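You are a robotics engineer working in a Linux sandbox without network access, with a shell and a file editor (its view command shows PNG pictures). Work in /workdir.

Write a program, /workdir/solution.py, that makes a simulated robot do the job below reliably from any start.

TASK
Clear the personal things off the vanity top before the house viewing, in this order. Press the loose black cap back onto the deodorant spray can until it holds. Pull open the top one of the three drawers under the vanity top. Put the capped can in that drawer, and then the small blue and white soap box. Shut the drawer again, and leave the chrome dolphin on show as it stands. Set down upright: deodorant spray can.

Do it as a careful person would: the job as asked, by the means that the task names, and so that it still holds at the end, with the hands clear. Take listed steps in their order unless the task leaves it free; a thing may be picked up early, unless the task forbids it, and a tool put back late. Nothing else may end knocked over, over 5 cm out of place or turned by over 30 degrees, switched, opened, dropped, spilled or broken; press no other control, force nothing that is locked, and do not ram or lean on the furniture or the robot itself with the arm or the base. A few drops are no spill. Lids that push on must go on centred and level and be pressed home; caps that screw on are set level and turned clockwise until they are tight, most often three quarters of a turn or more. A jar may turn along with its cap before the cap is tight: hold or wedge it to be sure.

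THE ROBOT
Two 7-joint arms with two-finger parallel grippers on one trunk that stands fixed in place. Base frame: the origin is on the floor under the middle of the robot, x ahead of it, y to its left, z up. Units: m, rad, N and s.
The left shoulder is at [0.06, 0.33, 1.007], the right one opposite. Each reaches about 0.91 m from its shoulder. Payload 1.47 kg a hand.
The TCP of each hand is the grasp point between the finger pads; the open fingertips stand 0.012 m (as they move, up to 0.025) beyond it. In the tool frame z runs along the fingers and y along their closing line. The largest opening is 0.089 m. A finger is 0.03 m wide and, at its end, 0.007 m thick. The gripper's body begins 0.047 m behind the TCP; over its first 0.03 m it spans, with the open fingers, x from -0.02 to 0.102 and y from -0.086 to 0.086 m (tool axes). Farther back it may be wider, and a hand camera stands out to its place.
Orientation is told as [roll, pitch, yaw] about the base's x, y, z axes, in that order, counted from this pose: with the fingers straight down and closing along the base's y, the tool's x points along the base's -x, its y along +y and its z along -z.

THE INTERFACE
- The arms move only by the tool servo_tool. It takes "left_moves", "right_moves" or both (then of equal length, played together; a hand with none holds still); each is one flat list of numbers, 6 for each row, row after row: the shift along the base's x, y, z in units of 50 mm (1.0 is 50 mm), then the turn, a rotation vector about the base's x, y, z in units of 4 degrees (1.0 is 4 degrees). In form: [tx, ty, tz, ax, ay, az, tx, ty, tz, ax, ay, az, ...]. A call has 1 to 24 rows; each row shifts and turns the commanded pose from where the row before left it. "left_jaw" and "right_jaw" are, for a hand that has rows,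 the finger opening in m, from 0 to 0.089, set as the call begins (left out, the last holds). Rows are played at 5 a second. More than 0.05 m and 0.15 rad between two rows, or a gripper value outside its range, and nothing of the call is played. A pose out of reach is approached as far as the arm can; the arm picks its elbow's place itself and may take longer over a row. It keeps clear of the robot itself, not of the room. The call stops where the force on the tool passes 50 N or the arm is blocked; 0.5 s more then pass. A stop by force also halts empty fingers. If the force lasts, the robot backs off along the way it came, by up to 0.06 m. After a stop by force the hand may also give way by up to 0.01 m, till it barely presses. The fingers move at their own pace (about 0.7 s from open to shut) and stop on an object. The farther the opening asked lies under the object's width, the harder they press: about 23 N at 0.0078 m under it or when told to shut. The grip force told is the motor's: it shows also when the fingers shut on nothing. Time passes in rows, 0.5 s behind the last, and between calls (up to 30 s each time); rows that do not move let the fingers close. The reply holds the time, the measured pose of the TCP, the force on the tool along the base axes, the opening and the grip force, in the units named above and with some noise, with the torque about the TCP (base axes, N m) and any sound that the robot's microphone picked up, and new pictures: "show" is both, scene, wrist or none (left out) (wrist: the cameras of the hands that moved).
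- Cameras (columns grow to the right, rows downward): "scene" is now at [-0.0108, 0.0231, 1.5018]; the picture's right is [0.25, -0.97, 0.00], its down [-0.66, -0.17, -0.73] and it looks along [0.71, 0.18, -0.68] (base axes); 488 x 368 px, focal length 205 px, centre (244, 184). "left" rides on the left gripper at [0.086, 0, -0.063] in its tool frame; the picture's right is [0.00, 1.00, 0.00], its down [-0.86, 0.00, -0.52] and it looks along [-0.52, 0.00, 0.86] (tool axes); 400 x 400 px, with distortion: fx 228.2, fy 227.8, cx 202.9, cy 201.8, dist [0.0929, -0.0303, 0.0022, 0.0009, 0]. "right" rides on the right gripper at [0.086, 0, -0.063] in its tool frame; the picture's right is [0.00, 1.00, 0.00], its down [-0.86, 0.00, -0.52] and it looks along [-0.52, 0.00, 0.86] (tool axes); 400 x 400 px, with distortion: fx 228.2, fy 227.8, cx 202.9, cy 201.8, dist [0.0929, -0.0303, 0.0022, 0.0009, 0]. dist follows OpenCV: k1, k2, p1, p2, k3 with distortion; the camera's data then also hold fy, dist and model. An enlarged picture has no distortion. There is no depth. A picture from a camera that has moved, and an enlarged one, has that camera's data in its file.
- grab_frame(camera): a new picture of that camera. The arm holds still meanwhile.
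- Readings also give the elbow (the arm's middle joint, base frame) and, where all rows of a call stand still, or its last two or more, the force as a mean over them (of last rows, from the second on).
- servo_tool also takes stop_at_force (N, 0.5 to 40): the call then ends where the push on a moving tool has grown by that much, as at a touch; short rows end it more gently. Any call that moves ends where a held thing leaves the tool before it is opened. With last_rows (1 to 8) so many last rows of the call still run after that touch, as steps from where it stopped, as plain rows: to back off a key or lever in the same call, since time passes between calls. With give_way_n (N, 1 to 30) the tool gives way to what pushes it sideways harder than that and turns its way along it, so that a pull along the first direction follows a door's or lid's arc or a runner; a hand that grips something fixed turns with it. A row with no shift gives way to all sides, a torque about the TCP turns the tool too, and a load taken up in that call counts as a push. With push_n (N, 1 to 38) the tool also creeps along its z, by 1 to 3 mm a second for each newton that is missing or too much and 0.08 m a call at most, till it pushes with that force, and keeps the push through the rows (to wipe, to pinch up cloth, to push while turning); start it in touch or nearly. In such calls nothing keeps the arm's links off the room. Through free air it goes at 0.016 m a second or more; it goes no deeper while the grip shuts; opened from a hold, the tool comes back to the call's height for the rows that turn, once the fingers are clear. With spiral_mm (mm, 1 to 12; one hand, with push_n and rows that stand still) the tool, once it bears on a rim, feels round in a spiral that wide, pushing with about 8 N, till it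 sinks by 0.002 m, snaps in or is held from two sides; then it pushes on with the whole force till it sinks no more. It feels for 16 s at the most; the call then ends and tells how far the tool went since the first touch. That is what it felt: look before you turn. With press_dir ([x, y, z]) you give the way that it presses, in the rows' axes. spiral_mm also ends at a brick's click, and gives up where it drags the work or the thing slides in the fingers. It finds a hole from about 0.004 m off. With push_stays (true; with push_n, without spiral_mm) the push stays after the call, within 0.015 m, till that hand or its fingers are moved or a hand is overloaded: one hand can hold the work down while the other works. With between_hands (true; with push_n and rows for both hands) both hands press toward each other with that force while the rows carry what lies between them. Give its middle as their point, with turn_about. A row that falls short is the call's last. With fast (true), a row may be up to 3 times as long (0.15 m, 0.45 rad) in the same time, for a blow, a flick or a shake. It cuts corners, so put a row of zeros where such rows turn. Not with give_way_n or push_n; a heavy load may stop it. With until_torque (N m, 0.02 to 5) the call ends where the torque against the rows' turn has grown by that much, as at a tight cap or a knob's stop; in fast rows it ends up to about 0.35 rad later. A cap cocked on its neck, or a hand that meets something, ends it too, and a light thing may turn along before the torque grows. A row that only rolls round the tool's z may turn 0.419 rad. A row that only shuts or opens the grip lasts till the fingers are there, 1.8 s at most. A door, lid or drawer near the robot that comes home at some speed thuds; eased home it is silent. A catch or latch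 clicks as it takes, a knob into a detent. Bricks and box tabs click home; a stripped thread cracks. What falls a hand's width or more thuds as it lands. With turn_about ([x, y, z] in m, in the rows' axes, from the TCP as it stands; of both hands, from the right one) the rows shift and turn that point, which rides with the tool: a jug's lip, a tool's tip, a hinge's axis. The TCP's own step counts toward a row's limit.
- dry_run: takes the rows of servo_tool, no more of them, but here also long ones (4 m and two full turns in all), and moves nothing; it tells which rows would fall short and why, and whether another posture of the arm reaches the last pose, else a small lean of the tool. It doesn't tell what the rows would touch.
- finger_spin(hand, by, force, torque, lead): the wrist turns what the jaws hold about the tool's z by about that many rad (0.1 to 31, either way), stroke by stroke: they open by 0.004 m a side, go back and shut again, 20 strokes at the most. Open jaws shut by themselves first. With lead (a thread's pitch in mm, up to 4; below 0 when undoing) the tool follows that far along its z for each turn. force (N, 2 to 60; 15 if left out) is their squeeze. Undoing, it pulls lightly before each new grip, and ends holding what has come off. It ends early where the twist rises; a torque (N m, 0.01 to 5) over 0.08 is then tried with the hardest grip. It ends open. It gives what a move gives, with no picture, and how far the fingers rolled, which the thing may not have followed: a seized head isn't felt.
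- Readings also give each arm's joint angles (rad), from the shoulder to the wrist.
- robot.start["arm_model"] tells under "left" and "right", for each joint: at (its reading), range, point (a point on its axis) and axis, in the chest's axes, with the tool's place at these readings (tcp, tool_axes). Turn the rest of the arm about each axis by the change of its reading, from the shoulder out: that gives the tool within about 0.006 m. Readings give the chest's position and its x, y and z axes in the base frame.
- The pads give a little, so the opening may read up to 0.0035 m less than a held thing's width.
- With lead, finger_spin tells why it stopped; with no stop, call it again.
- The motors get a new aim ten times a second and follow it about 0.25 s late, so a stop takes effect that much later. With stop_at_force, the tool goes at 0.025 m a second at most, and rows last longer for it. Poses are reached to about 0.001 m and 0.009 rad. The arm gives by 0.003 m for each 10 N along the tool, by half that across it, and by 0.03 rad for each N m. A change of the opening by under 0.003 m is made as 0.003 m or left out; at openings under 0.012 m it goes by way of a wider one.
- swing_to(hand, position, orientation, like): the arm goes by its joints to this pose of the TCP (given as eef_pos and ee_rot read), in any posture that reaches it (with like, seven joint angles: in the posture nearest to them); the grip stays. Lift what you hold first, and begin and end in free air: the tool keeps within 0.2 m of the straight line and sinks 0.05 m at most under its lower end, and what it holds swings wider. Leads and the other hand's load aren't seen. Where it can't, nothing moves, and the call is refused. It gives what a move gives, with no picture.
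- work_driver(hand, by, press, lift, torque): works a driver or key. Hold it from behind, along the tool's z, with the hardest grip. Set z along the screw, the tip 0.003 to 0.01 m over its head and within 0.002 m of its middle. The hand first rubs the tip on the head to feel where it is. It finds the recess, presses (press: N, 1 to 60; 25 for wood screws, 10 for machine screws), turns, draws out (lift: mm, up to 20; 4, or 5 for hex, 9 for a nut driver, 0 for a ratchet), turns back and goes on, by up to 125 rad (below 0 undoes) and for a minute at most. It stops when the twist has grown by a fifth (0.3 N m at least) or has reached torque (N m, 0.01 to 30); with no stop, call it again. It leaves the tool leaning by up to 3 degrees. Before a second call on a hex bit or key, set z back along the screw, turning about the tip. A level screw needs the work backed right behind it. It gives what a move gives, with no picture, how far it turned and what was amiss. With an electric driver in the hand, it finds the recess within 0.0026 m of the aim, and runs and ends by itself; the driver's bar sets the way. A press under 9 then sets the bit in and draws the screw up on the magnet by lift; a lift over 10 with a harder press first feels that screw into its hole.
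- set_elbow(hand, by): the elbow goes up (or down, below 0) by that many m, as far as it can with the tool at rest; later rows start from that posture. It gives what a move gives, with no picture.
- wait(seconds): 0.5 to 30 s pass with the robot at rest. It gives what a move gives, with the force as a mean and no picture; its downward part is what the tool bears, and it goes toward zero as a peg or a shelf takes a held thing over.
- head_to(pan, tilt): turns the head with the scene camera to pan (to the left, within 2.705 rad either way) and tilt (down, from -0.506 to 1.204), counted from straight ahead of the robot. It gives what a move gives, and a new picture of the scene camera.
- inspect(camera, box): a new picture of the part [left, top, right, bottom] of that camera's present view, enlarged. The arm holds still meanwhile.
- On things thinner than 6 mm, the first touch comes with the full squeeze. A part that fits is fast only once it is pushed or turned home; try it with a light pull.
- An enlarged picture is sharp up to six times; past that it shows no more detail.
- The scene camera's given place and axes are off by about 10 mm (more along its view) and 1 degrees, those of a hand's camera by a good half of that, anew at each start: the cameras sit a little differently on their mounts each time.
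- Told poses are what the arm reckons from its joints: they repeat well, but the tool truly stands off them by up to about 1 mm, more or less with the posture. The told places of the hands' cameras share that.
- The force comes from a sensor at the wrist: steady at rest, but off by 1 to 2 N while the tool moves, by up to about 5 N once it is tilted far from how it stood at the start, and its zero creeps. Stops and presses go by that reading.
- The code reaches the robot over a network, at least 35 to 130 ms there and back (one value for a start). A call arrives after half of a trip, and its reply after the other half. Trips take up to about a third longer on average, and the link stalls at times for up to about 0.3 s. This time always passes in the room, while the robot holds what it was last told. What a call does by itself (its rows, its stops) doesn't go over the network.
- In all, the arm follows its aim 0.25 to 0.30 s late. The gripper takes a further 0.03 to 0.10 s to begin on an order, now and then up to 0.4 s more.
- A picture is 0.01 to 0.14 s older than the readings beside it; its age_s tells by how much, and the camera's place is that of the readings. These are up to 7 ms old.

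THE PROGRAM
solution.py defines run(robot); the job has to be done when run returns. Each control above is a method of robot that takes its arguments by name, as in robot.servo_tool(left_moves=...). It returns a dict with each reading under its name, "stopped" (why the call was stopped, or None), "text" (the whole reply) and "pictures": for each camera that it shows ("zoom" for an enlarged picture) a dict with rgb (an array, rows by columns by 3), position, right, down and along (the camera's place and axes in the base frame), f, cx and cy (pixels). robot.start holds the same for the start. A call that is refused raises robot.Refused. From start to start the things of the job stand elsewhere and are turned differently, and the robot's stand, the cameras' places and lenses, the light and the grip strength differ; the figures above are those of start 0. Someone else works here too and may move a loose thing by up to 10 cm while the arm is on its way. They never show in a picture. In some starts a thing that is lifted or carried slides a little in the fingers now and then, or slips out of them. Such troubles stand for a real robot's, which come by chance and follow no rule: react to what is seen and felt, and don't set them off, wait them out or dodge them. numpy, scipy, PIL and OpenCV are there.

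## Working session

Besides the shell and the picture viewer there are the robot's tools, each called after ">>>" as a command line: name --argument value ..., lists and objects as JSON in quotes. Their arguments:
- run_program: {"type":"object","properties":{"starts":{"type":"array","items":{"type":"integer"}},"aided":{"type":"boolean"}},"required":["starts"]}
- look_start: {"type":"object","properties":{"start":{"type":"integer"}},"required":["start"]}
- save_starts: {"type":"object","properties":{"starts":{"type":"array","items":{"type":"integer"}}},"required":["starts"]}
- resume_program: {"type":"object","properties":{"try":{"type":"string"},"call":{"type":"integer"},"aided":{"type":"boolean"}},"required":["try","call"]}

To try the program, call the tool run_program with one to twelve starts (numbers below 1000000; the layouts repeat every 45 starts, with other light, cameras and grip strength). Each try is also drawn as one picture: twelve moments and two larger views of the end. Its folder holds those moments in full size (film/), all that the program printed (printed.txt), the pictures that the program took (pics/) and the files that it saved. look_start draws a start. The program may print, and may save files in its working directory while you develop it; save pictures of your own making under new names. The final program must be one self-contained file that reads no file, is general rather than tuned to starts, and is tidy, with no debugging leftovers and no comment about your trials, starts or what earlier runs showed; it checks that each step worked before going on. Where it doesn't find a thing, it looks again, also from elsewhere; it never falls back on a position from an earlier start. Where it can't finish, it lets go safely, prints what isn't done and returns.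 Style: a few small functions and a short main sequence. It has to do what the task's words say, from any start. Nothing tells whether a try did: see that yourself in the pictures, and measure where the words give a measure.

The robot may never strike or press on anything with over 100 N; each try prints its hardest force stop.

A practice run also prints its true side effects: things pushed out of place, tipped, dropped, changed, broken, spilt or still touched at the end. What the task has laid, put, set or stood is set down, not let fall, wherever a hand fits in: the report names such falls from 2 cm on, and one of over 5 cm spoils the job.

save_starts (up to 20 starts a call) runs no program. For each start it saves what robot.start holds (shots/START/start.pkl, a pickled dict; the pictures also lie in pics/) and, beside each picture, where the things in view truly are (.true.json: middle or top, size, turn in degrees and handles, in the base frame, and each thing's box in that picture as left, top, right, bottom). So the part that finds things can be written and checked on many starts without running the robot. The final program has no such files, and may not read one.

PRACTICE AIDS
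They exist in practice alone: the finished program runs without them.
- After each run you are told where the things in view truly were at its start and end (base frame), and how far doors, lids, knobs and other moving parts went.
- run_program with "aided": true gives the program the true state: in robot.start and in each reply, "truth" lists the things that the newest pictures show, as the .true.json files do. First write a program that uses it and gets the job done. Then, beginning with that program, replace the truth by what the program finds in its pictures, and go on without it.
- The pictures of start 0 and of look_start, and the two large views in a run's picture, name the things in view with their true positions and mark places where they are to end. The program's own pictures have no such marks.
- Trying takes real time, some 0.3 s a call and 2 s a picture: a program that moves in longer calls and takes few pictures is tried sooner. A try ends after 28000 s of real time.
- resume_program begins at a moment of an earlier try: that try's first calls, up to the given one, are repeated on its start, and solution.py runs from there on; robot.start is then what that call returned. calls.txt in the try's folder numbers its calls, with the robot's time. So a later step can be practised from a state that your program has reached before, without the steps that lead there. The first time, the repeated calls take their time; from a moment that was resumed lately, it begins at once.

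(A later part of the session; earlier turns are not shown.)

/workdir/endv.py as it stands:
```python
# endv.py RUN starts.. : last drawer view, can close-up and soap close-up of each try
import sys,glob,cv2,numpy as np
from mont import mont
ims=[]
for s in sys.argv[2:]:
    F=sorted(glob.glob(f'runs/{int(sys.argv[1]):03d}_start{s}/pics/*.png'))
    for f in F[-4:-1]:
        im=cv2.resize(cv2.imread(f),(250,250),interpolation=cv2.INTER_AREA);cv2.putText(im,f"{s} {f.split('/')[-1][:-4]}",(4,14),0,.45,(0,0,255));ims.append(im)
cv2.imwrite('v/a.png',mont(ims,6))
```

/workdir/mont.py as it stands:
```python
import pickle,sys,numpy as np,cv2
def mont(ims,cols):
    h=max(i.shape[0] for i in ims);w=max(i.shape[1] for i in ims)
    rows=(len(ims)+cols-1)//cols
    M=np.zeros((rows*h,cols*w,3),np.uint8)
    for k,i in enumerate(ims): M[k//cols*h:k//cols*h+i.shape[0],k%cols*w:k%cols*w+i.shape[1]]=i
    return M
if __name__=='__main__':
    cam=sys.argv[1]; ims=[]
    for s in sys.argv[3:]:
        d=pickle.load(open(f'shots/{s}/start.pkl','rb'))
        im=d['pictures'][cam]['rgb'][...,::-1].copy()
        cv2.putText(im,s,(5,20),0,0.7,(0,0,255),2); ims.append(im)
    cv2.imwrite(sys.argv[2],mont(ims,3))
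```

View /workdir/v/a.png

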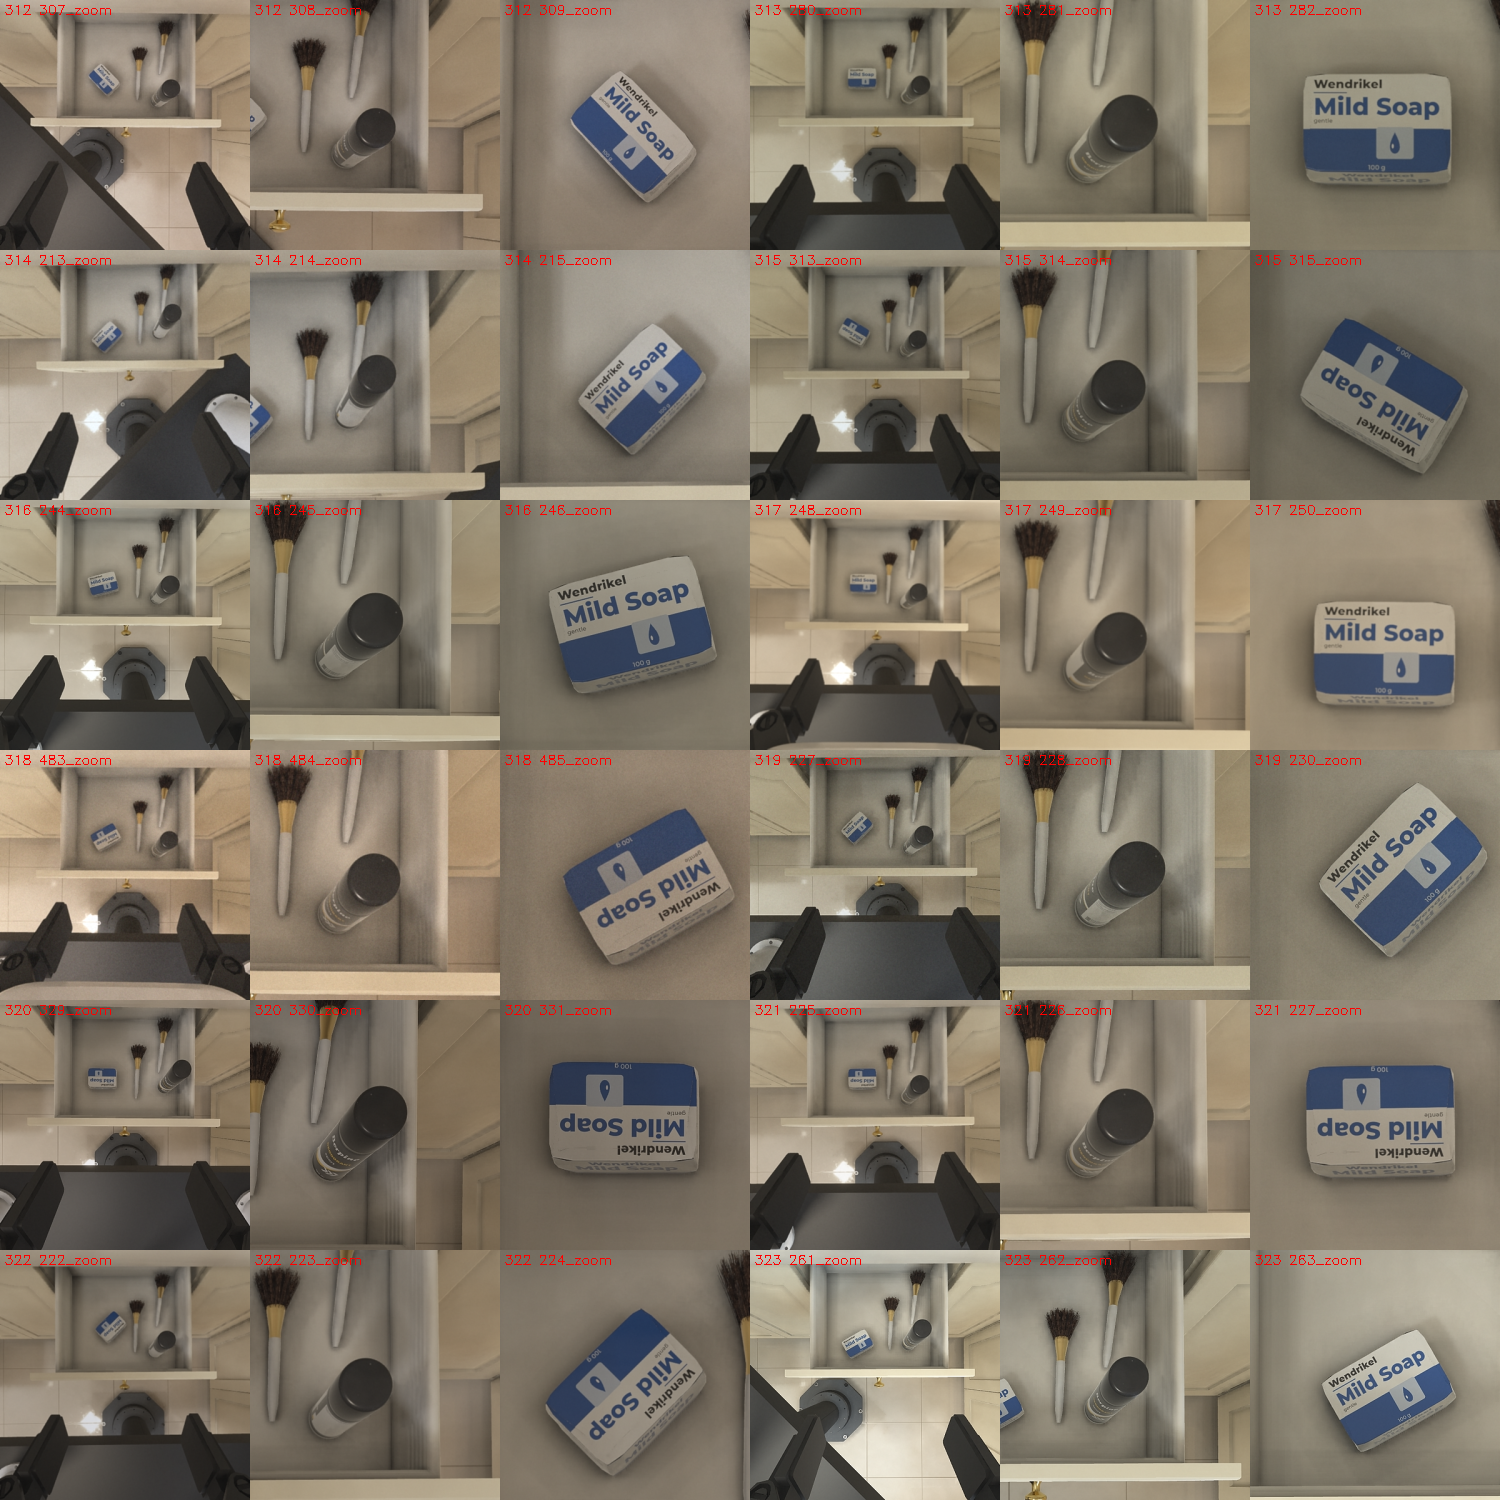

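```bash
cd /workdir && cat > allv.py <<'E'
# allv.py RUN START [out] : all pictures of a try
import sys,glob,cv2,numpy as np
from mont import mont
F=sorted(glob.glob(f'runs/{int(sys.argv[1]):03d}_start{sys.argv[2]}/pics/*.png'))[6:];ims=[]
for f in F:
    im=cv2.resize(cv2.imread(f),(128,128),interpolation=cv2.INTER_AREA);cv2.putText(im,f.split('/')[-1][:3],(3,12),0,.4,(0,0,255));ims.append(im)
cv2.imwrite(f'v/{sys.argv[3] if len(sys.argv)>3 else "a"}.png',mont(ims,12))
E
python allv.py 44 318 a; python allv.py 44 315 b; python allv.py 44 320 c
```

```text
(no output)
```

View /workdir/v/a.png

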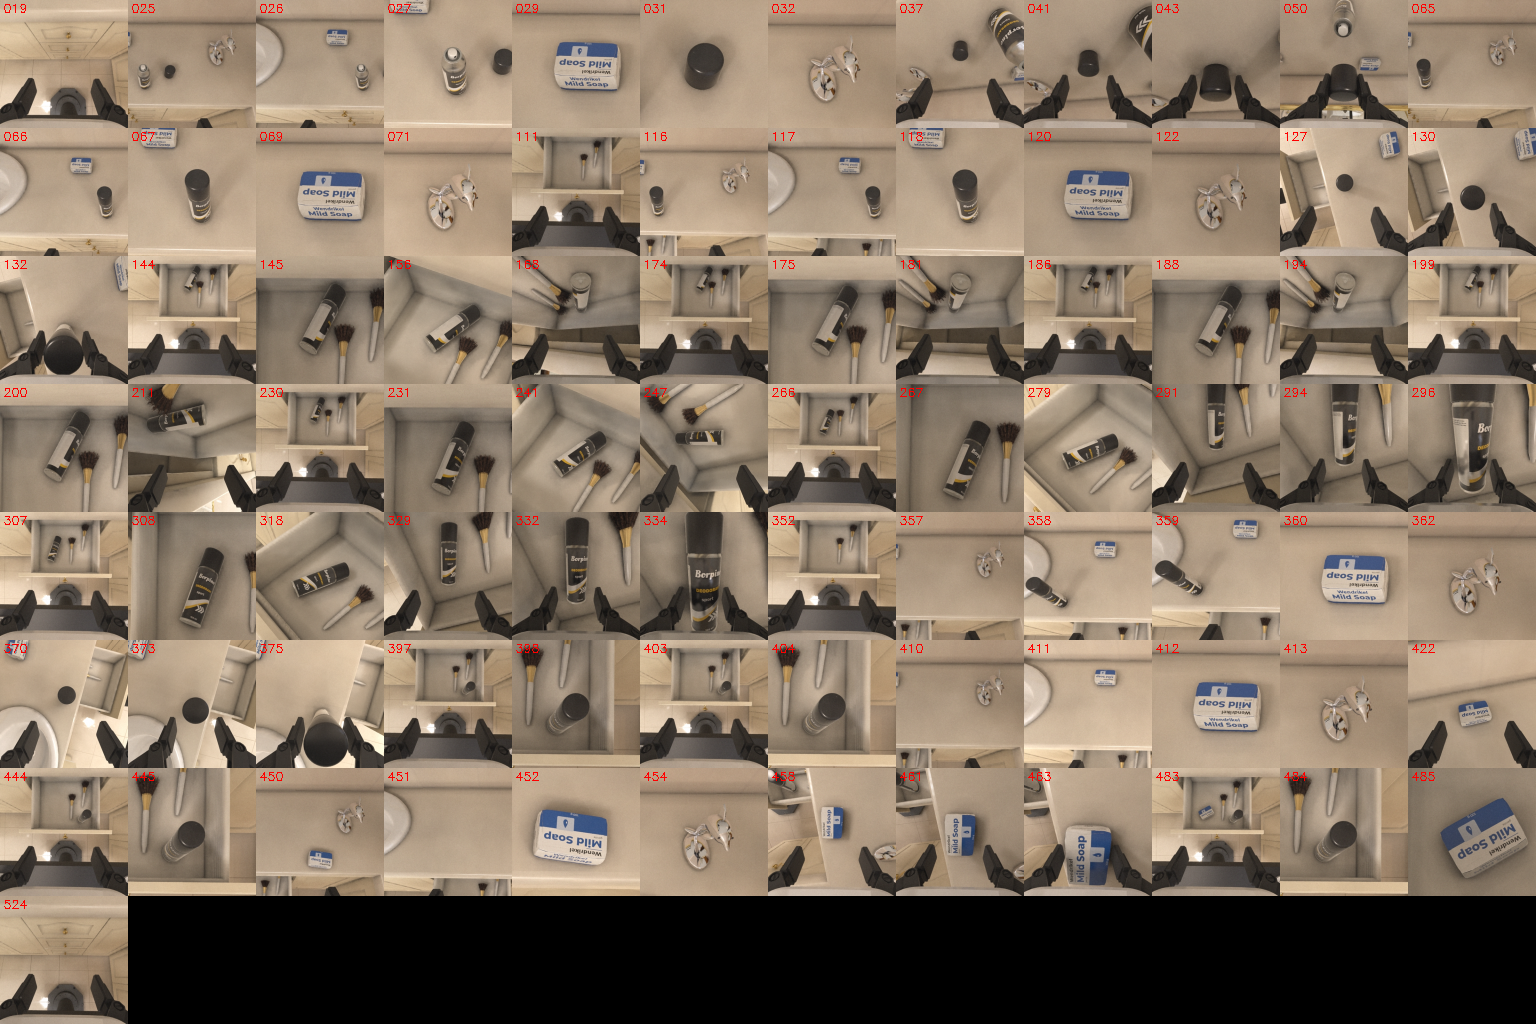

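View /workdir/v/b.png

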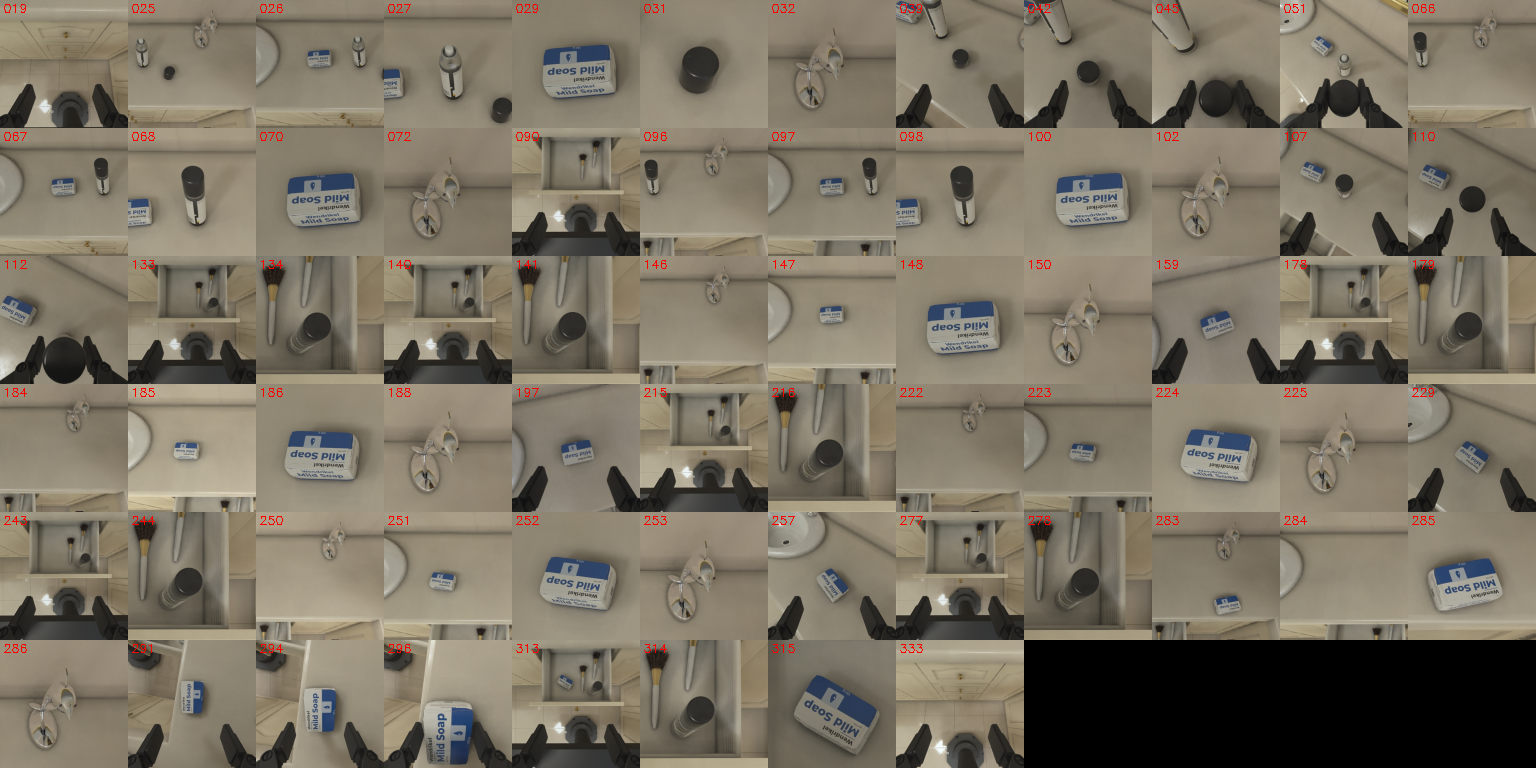

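View /workdir/v/c.png

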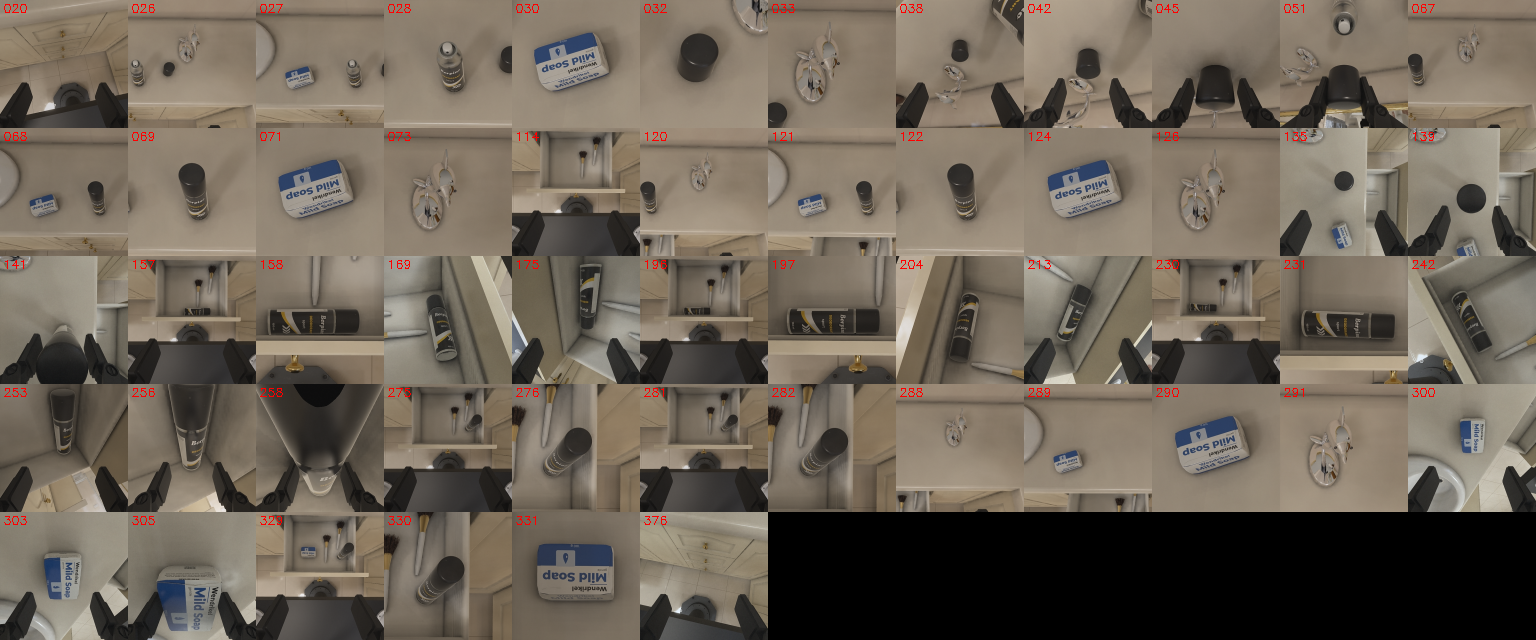

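```bash
cd /workdir && python allv.py 44 312 a; python allv.py 44 313 b; for s in 316 317 323 322; do python allv.py 44 $s s$s; done; python - <<'E'
import cv2,numpy as np
cv2.imwrite('/workdir/v/a.png',np.vstack([cv2.imread(f'/workdir/v/{n}.png') for n in 'ab']))
cv2.imwrite('/workdir/v/b.png',np.vstack([cv2.imread(f'/workdir/v/s{n}.png') for n in (316,317)]))
cv2.imwrite('/workdir/v/c.png',np.vstack([cv2.imread(f'/workdir/v/s{n}.png') for n in (323,322)]))
E
```

```text
(no output)
```

View /workdir/v/a.png

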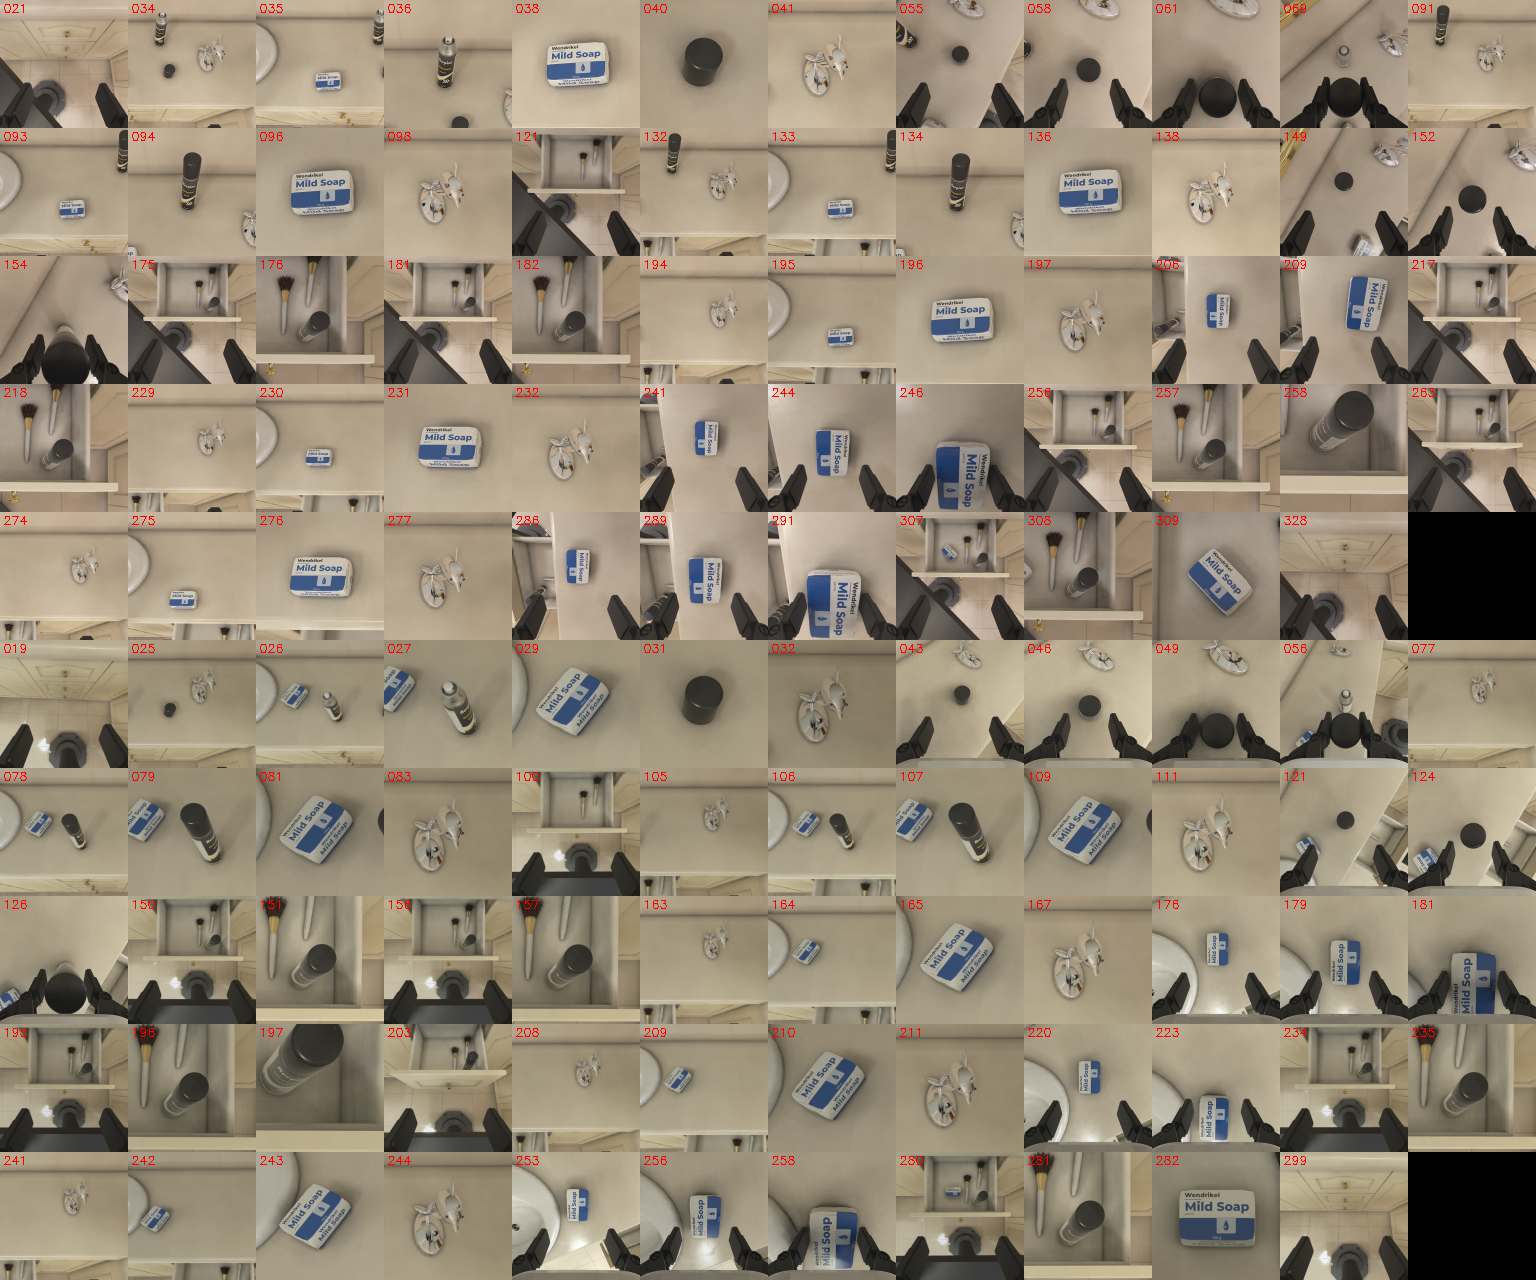

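View /workdir/v/b.png

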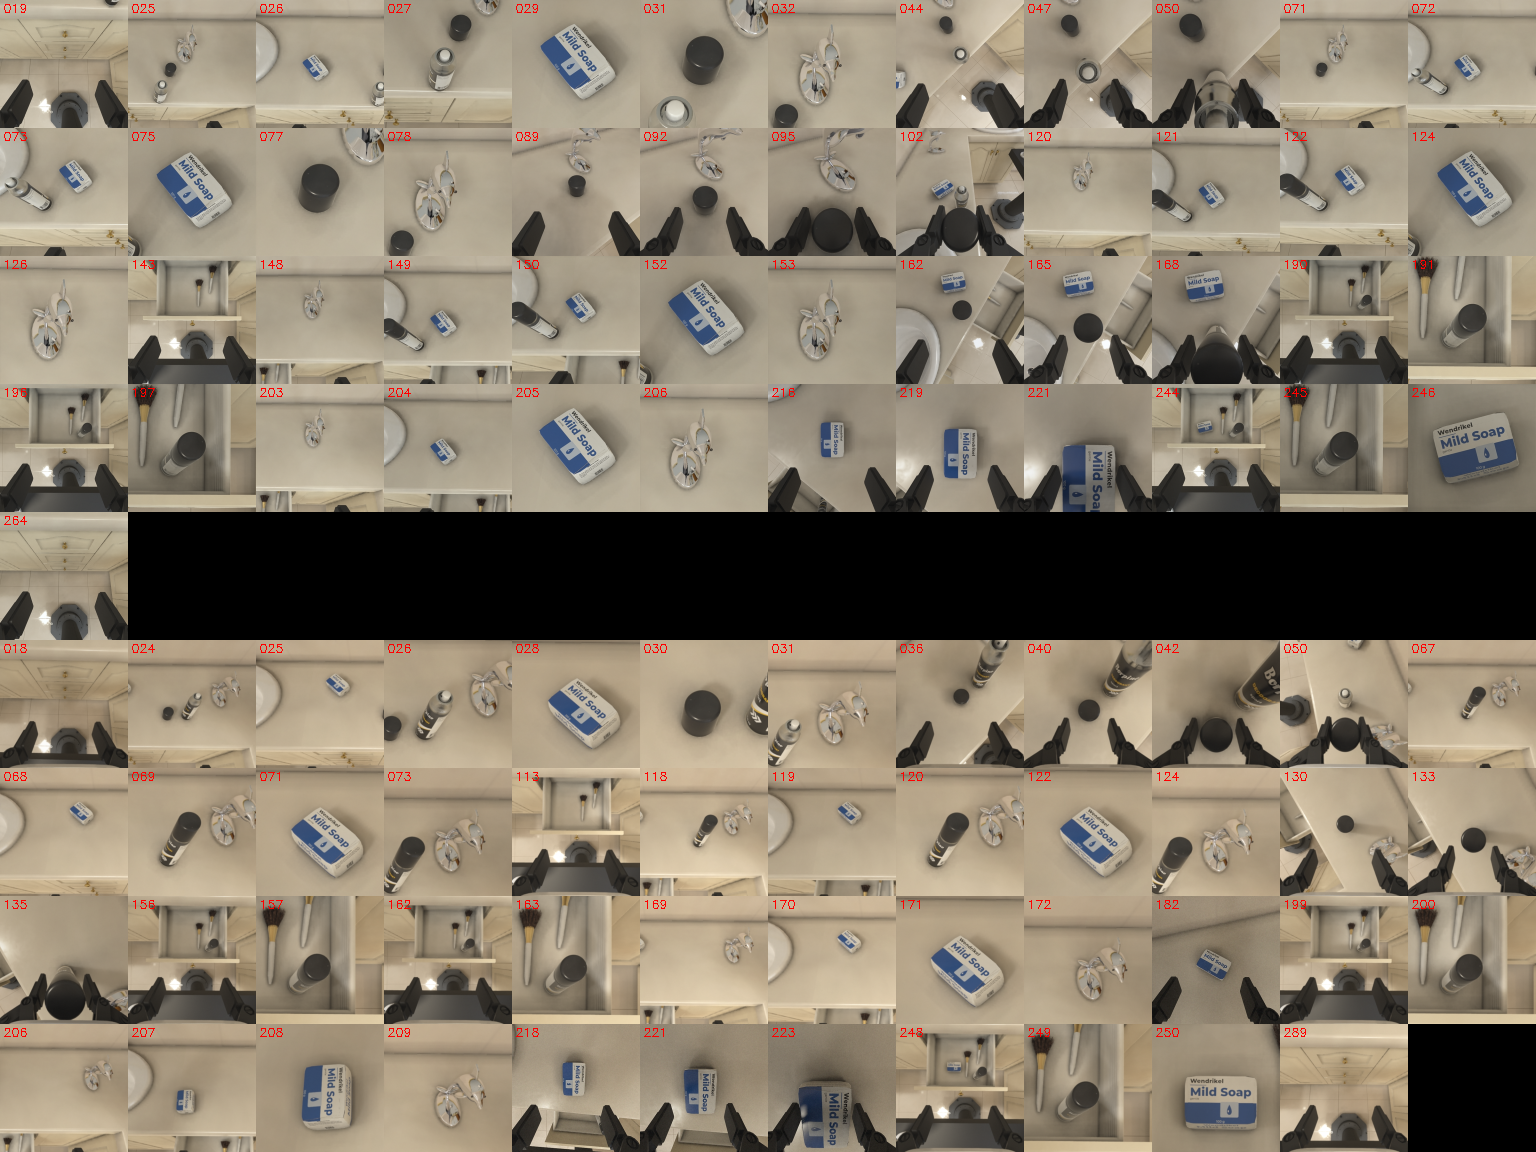

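View /workdir/v/c.png

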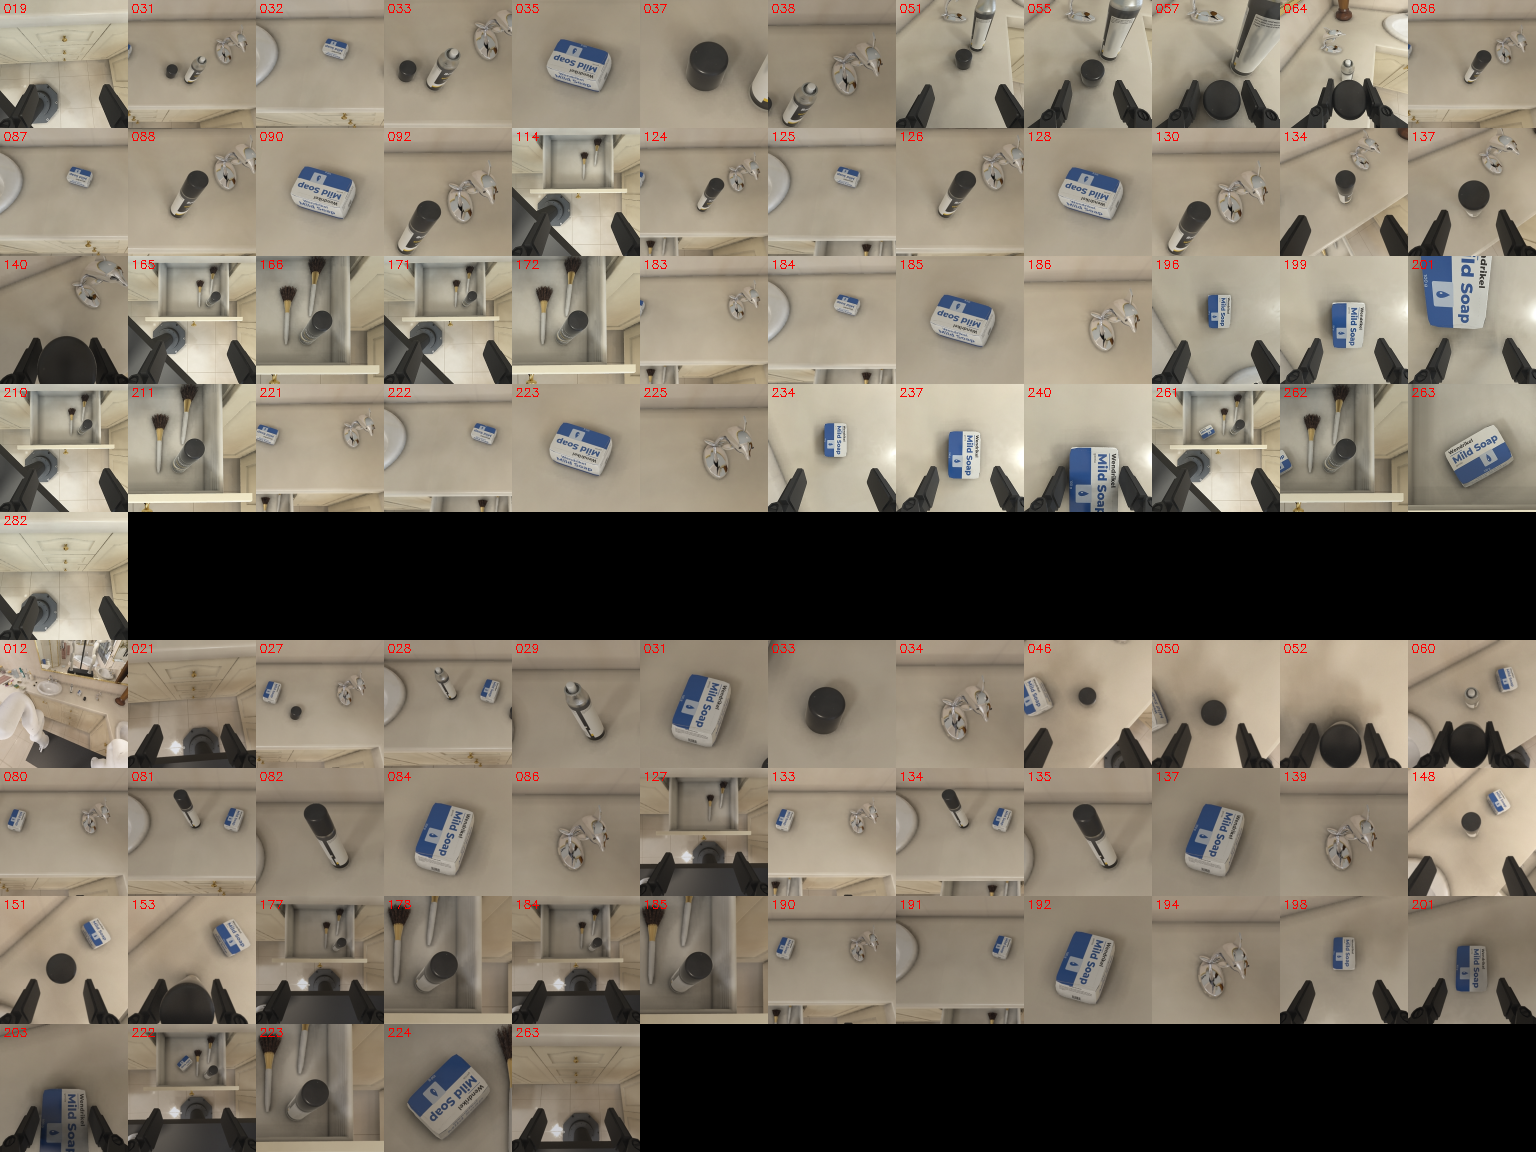

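```bash
cd /workdir; cmp solution.py keep_clean2.py
```

```text
(no output)
```

>>> run_program --starts '[324,325,326,327,328,329,330,331,332,333,334,335]'

```text
start 324: the program ran to its end; ended at 579 s after 231 calls; force stops 0; side effects: none; picture: runs/045_start324/film.png
truly, at the start (base frame, m): deodorant can middle [0.564, -0.279, 0.927], turned -17.0 degrees; vanity top drawer middle [0.693, 0.01, 0.638], slid to 0.0 (shut 0.0, open 0.293); soap box middle [0.685, 0.013, 0.867], turned 97.0 degrees
truly, at the end (base frame, m): deodorant can middle [0.652, -0.095, 0.673], turned 73.0 degrees; vanity top drawer middle [0.693, 0.01, 0.638], slid to -0.0 (shut 0.0, open 0.293); soap box middle [0.692, 0.085, 0.613], turned 45.0 degrees
truly, parts that move: vanity top drawer slides from 0 (shut) to 293 (open) mm: 0 at the start, 0 to 274.4 on the way, -0 at the end; vanity middle drawer slides from 0 (shut) to 293 (open) mm: 0 at the start, 0 to 0 on the way, 0 at the end; side basin cold tap turns from 0 (shut) to 90 (open) degrees: 0 at the start, 0 to 0 on the way, 0 at the end; side basin right door turns from 0 (shut) to 100 (open) degrees: 0 at the start, 0 to 0 on the way, 0 at the end

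start 325: the program ran to its end; ended at 558 s after 222 calls; force stops 0; side effects: none; picture: runs/045_start325/film.png
truly, at the start (base frame, m): deodorant can middle [0.804, 0.06, 0.927], turned 88.0 degrees; vanity top drawer middle [0.693, 0.01, 0.638], slid to 0.0 (shut 0.0, open 0.293); soap box middle [0.582, -0.093, 0.867], turned -61.0 degrees
truly, at the end (base frame, m): deodorant can middle [0.653, -0.097, 0.673], turned -2.0 degrees; vanity top drawer middle [0.693, 0.01, 0.638], slid to -0.0 (shut 0.0, open 0.293); soap box middle [0.713, 0.083, 0.613], turned -46.0 degrees
truly, parts that move: vanity top drawer slides from 0 (shut) to 293 (open) mm: 0 at the start, 0 to 275.2 on the way, -0 at the end; side basin cold tap turns from 0 (shut) to 90 (open) degrees: 0 at the start, 0 to 0 on the way, 0 at the end; side basin hot tap turns from 0 (shut) to 90 (open) degrees: 0 at the start, 0 to 0 on the way, 0 at the end; vanity middle drawer slides from 0 (shut) to 293 (open) mm: 0 at the start, 0 to 0 on the way, 0 at the end; side basin right door turns from 0 (shut) to 100 (open) degrees: 0 at the start, 0 to 0 on the way, 0 at the end

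start 326: the program ran to its end; ended at 582 s after 234 calls; force stops 0; side effects: none; picture: runs/045_start326/film.png
truly, at the start (base frame, m): deodorant can middle [0.741, -0.25, 0.927], turned -6.0 degrees; vanity top drawer middle [0.743, 0.06, 0.638], slid to 0.0 (shut 0.0, open 0.293); soap box middle [0.822, 0.092, 0.867], turned -89.0 degrees
truly, at the end (base frame, m): deodorant can middle [0.722, -0.045, 0.673], turned -46.0 degrees; vanity top drawer middle [0.743, 0.06, 0.638], slid to -0.0 (shut 0.0, open 0.293); soap box middle [0.731, 0.122, 0.613], turned -120.0 degrees
truly, parts that move: vanity top drawer slides from 0 (shut) to 293 (open) mm: 0 at the start, 0 to 274.3 on the way, -0 at the end; side basin cold tap turns from 0 (shut) to 90 (open) degrees: 0 at the start, 0 to 0 on the way, 0 at the end; vanity middle drawer slides from 0 (shut) to 293 (open) mm: 0 at the start, 0 to 0 on the way, 0 at the end; side basin right door turns from 0 (shut) to 100 (open) degrees: 0 at the start, 0 to 0 on the way, 0 at the end

start 327: the program ran to its end; ended at 659 s after 271 calls; force stops 0; side effects: none; picture: runs/045_start327/film.png
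truly, at the start (base frame, m): deodorant can middle [0.799, 0.049, 0.927], turned 42.0 degrees; vanity top drawer middle [0.693, 0.06, 0.638], slid to 0.0 (shut 0.0, open 0.293); soap box middle [0.829, 0.163, 0.867], turned 179.0 degrees
truly, at the end (base frame, m): deodorant can middle [0.65, -0.044, 0.673], turned -36.0 degrees; vanity top drawer middle [0.693, 0.06, 0.638], slid to -0.0 (shut 0.0, open 0.293); soap box middle [0.711, 0.137, 0.613], turned -90.0 degrees
truly, parts that move: vanity top drawer slides from 0 (shut) to 293 (open) mm: 0 at the start, 0 to 275.4 on the way, -0 at the end; window basin hot tap turns from 0 (shut) to 90 (open) degrees: 0 at the start, 0 to 0 on the way, 0 at the end; side basin cold tap turns from 0 (shut) to 90 (open) degrees: 0 at the start, 0 to 0 on the way, 0 at the end; side basin hot tap turns from 0 (shut) to 90 (open) degrees: 0 at the start, 0 to 0 on the way, 0 at the end; vanity middle drawer slides from 0 (shut) to 293 (open) mm: 0 at the start, 0 to 0 on the way, 0 at the end; side basin right door turns from 0 (shut) to 100 (open) degrees: 0 at the start, 0 to 0 on the way, 0 at the end

start 328: the program ran to its end; ended at 514 s after 203 calls; force stops 0; side effects: none; picture: runs/045_start328/film.png
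truly, at the start (base frame, m): deodorant can middle [0.696, 0.092, 0.927], turned -22.0 degrees; vanity top drawer middle [0.695, 0.214, 0.638], slid to 0.0 (shut 0.0, open 0.293); soap box middle [0.621, 0.325, 0.867], turned 45.0 degrees
truly, at the end (base frame, m): deodorant can middle [0.739, 0.109, 0.673], turned -68.0 degrees; vanity top drawer middle [0.695, 0.214, 0.638], slid to -0.0 (shut 0.0, open 0.293); soap box middle [0.641, 0.266, 0.613], turned 14.0 degrees
truly, parts that move: vanity top drawer slides from 0 (shut) to 293 (open) mm: 0 at the start, 0 to 271.1 on the way, -0 at the end; side basin cold tap turns from 0 (shut) to 90 (open) degrees: 0 at the start, 0 to 0 on the way, 0 at the end; side basin hot tap turns from 0 (shut) to 90 (open) degrees: 0 at the start, 0 to 0 on the way, 0 at the end; vanity middle drawer slides from 0 (shut) to 293 (open) mm: 0 at the start, 0 to 0 on the way, 0 at the end; side basin right door turns from 0 (shut) to 100 (open) degrees: 0 at the start, 0 to 0 on the way, 0 at the end

start 329: the program ran to its end; ended at 1121 s after 365 calls; force stops 0; side effects: deodorant tipped; picture: runs/045_start329/film.png
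truly, at the start (base frame, m): deodorant can middle [0.655, -0.451, 0.927], turned -174.0 degrees; vanity top drawer middle [0.568, -0.483, 0.638], slid to 0.0 (shut 0.0, open 0.293); soap box middle [0.692, -0.532, 0.867], turned -143.0 degrees; lid middle [0.41, -0.622, 0.871], turned 135.0 degrees; chrome dolphin middle [0.321, -0.774, 0.918], turned 135.0 degrees
truly, at the end (base frame, m): deodorant can middle [0.475, -0.523, 0.62], turned 166.0 degrees; vanity top drawer middle [0.568, -0.483, 0.638], slid to -0.0 (shut 0.0, open 0.293); soap box middle [0.692, -0.532, 0.867], turned -143.0 degrees; chrome dolphin middle [0.321, -0.774, 0.918], turned 135.0 degrees
truly, parts that move: vanity top drawer slides from 0 (shut) to 293 (open) mm: 0 at the start, 0 to 202.2 on the way, -0 at the end; side basin cold tap turns from 0 (shut) to 90 (open) degrees: 0 at the start, 0 to 0 on the way, 0 at the end; vanity middle drawer slides from 0 (shut) to 293 (open) mm: 0 at the start, 0 to 0 on the way, 0 at the end
Not done (not found: capped can): put the can in, put the soap box in

start 330: the program ran to its end; ended at 536 s after 218 calls; force stops 0; side effects: none; picture: runs/045_start330/film.png
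truly, at the start (base frame, m): deodorant can middle [0.579, -0.083, 0.927], turned 151.0 degrees; vanity top drawer middle [0.693, 0.06, 0.638], slid to 0.0 (shut 0.0, open 0.293); soap box middle [0.805, 0.033, 0.867], turned 134.0 degrees
truly, at the end (base frame, m): deodorant can middle [0.651, -0.044, 0.673], turned -134.0 degrees; vanity top drawer middle [0.693, 0.06, 0.638], slid to -0.0 (shut 0.0, open 0.293); soap box middle [0.712, 0.134, 0.613], turned -91.0 degrees
truly, parts that move: vanity top drawer slides from 0 (shut) to 293 (open) mm: 0 at the start, 0 to 273.4 on the way, -0 at the end; vanity middle drawer slides from 0 (shut) to 293 (open) mm: 0 at the start, 0 to 0 on the way, 0 at the end; side basin right door turns from 0 (shut) to 100 (open) degrees: 0 at the start, 0 to 0 on the way, 0 at the end; side basin cold tap turns from 0 (shut) to 90 (open) degrees: 0 at the start, 0 to 0 on the way, 0 at the end

start 331: the program ran to its end; ended at 544 s after 223 calls; force stops 0; side effects: none; picture: runs/045_start331/film.png
truly, at the start (base frame, m): deodorant can middle [0.852, 0.052, 0.927], turned -114.0 degrees; vanity top drawer middle [0.743, 0.06, 0.638], slid to 0.0 (shut 0.0, open 0.293); soap box middle [0.788, 0.177, 0.867], turned -133.0 degrees
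truly, at the end (base frame, m): deodorant can middle [0.723, -0.075, 0.673], turned -174.0 degrees; vanity top drawer middle [0.743, 0.06, 0.638], slid to -0.0 (shut 0.0, open 0.293); soap box middle [0.742, 0.131, 0.613], turned -75.0 degrees
truly, parts that move: vanity top drawer slides from 0 (shut) to 293 (open) mm: 0 at the start, 0 to 274.7 on the way, -0 at the end; side basin cold tap turns from 0 (shut) to 90 (open) degrees: 0 at the start, 0 to 0 on the way, 0 at the end; vanity middle drawer slides from 0 (shut) to 293 (open) mm: 0 at the start, 0 to 0 on the way, 0 at the end; side basin right door turns from 0 (shut) to 100 (open) degrees: 0 at the start, 0 to 0 on the way, 0 at the end

start 332: the program ran to its end; ended at 652 s after 265 calls; force stops 0; side effects: none; picture: runs/045_start332/film.png
truly, at the start (base frame, m): deodorant can middle [0.643, -0.068, 0.927], turned -106.0 degrees; vanity top drawer middle [0.693, 0.06, 0.638], slid to 0.0 (shut 0.0, open 0.293); soap box middle [0.84, 0.06, 0.867], turned -54.0 degrees
truly, at the end (base frame, m): deodorant can middle [0.651, -0.045, 0.673], turned -31.0 degrees; vanity top drawer middle [0.693, 0.06, 0.638], slid to -0.0 (shut 0.0, open 0.293); soap box middle [0.693, 0.136, 0.613], turned -60.0 degrees
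truly, parts that move: vanity top drawer slides from 0 (shut) to 293 (open) mm: 0 at the start, 0 to 274.1 on the way, -0 at the end; vanity middle drawer slides from 0 (shut) to 293 (open) mm: 0 at the start, 0 to 0 on the way, 0 at the end; side basin cold tap turns from 0 (shut) to 90 (open) degrees: 0 at the start, 0 to 0 on the way, 0 at the end; side basin hot tap turns from 0 (shut) to 90 (open) degrees: 0 at the start, 0 to 0 on the way, 0 at the end; side basin right door turns from 0 (shut) to 100 (open) degrees: 0 at the start, 0 to 0 on the way, 0 at the end

start 333: the program ran to its end; ended at 596 s after 248 calls; force stops 0; side effects: none; picture: runs/045_start333/film.png
truly, at the start (base frame, m): deodorant can middle [0.806, -0.139, 0.927], turned 13.0 degrees; vanity top drawer middle [0.743, 0.01, 0.638], slid to 0.0 (shut 0.0, open 0.293); soap box middle [0.775, 0.174, 0.867], turned 21.0 degrees
truly, at the end (base frame, m): vanity top drawer middle [0.737, 0.01, 0.638], slid to 0.006 (shut 0.0, open 0.293); soap box middle [0.736, 0.096, 0.613], turned 105.0 degrees
truly, parts that move: vanity top drawer slides from 0 (shut) to 293 (open) mm: 0 at the start, 0 to 275.4 on the way, 6 at the end; side basin cold tap turns from 0 (shut) to 90 (open) degrees: 0 at the start, 0 to 0 on the way, 0 at the end; vanity middle drawer slides from 0 (shut) to 293 (open) mm: 0 at the start, 0 to 0 on the way, 0 at the end

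start 334: the program ran to its end; ended at 1830 s after 701 calls; force stops 0; side effects: none; picture: runs/045_start334/film.png
truly, at the start (base frame, m): deodorant can middle [0.615, 0.027, 0.927], turned 91.0 degrees; vanity top drawer middle [0.693, 0.06, 0.638], slid to 0.0 (shut 0.0, open 0.293); soap box middle [0.615, 0.186, 0.867], turned 82.0 degrees; lid middle [0.68, -0.15, 0.871], turned 180.0 degrees
truly, at the end (base frame, m): deodorant can middle [0.643, -0.046, 0.673], turned -150.0 degrees; vanity top drawer middle [0.693, 0.06, 0.638], slid to -0.0 (shut 0.0, open 0.293); soap box middle [0.682, 0.144, 0.613], turned 75.0 degrees
truly, parts that move: vanity top drawer slides from 0 (shut) to 293 (open) mm: 0 at the start, 0 to 273.2 on the way, -0 at the end; window basin hot tap turns from 0 (shut) to 90 (open) degrees: 0 at the start, 0 to 0 on the way, 0 at the end; vanity middle drawer slides from 0 (shut) to 293 (open) mm: 0 at the start, 0 to 0 on the way, 0 at the end; side basin right door turns from 0 (shut) to 100 (open) degrees: 0 at the start, 0 to 0 on the way, 0 at the end; side basin cold tap turns from 0 (shut) to 90 (open) degrees: 0 at the start, 0 to 0 on the way, 0 at the end; side basin hot tap turns from 0 (shut) to 90 (open) degrees: 0 at the start, 0 to 0 on the way, 0 at the end

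start 335: the program ran to its end; ended at 553 s after 225 calls; force stops 0; side effects: none; picture: runs/045_start335/film.png
truly, at the start (base frame, m): deodorant can middle [0.753, 0.155, 0.927], turned -24.0 degrees; vanity top drawer middle [0.693, 0.01, 0.638], slid to 0.0 (shut 0.0, open 0.293); soap box middle [0.6, -0.139, 0.867], turned 85.0 degrees
truly, at the end (base frame, m): deodorant can middle [0.652, -0.095, 0.673], turned -116.0 degrees; vanity top drawer middle [0.693, 0.01, 0.638], slid to -0.0 (shut 0.0, open 0.293)
truly, parts that move: vanity top drawer slides from 0 (shut) to 293 (open) mm: 0 at the start, 0 to 276.6 on the way, -0 at the end; side basin cold tap turns from 0 (shut) to 90 (open) degrees: 0 at the start, 0 to 0 on the way, 0 at the end; side basin hot tap turns from 0 (shut) to 90 (open) degrees: 0 at the start, 0 to 0 on the way, 0 at the end; vanity middle drawer slides from 0 (shut) to 293 (open) mm: 0 at the start, 0 to 0 on the way, 0 at the end; side basin right door turns from 0 (shut) to 100 (open) degrees: 0 at the start, 0 to 0 on the way, 0 at the end
```

```bash
cd /workdir; python allv.py 45 329 a; python endv.py 45 $(seq 324 335); mv v/a.png v/b.png; python allv.py 45 329 a; tail -32 runs/045_start333/calls.txt
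```

```text
217 524.3 s swing_to
218 526.3 s swing_to
219 529.0 s swing_to
220 530.6 s servo_tool
221 533.6 s servo_tool
222 536.2 s servo_tool
223 537.9 s servo_tool
224 541.9 s servo_tool
225 543.5 s servo_tool
226 544.9 s servo_tool
227 547.9 s servo_tool
228 550.3 s swing_to
229 552.4 s swing_to
230 554.8 s swing_to
231 557.6 s swing_to
232 559.5 s swing_to
233 561.3 s swing_to
234 563.4 s swing_to
235 565.0 s servo_tool
236 568.6 s servo_tool
237 571.5 s servo_tool
238 573.2 s servo_tool
239 576.2 s servo_tool
240 579.2 s servo_tool
241 580.8 s servo_tool
242 582.4 s servo_tool
243 586.0 s servo_tool
244 591.0 s swing_to
245 592.6 s servo_tool
246 594.4 s servo_tool
247 594.4 s inspect
248 596.4 s servo_tool
```

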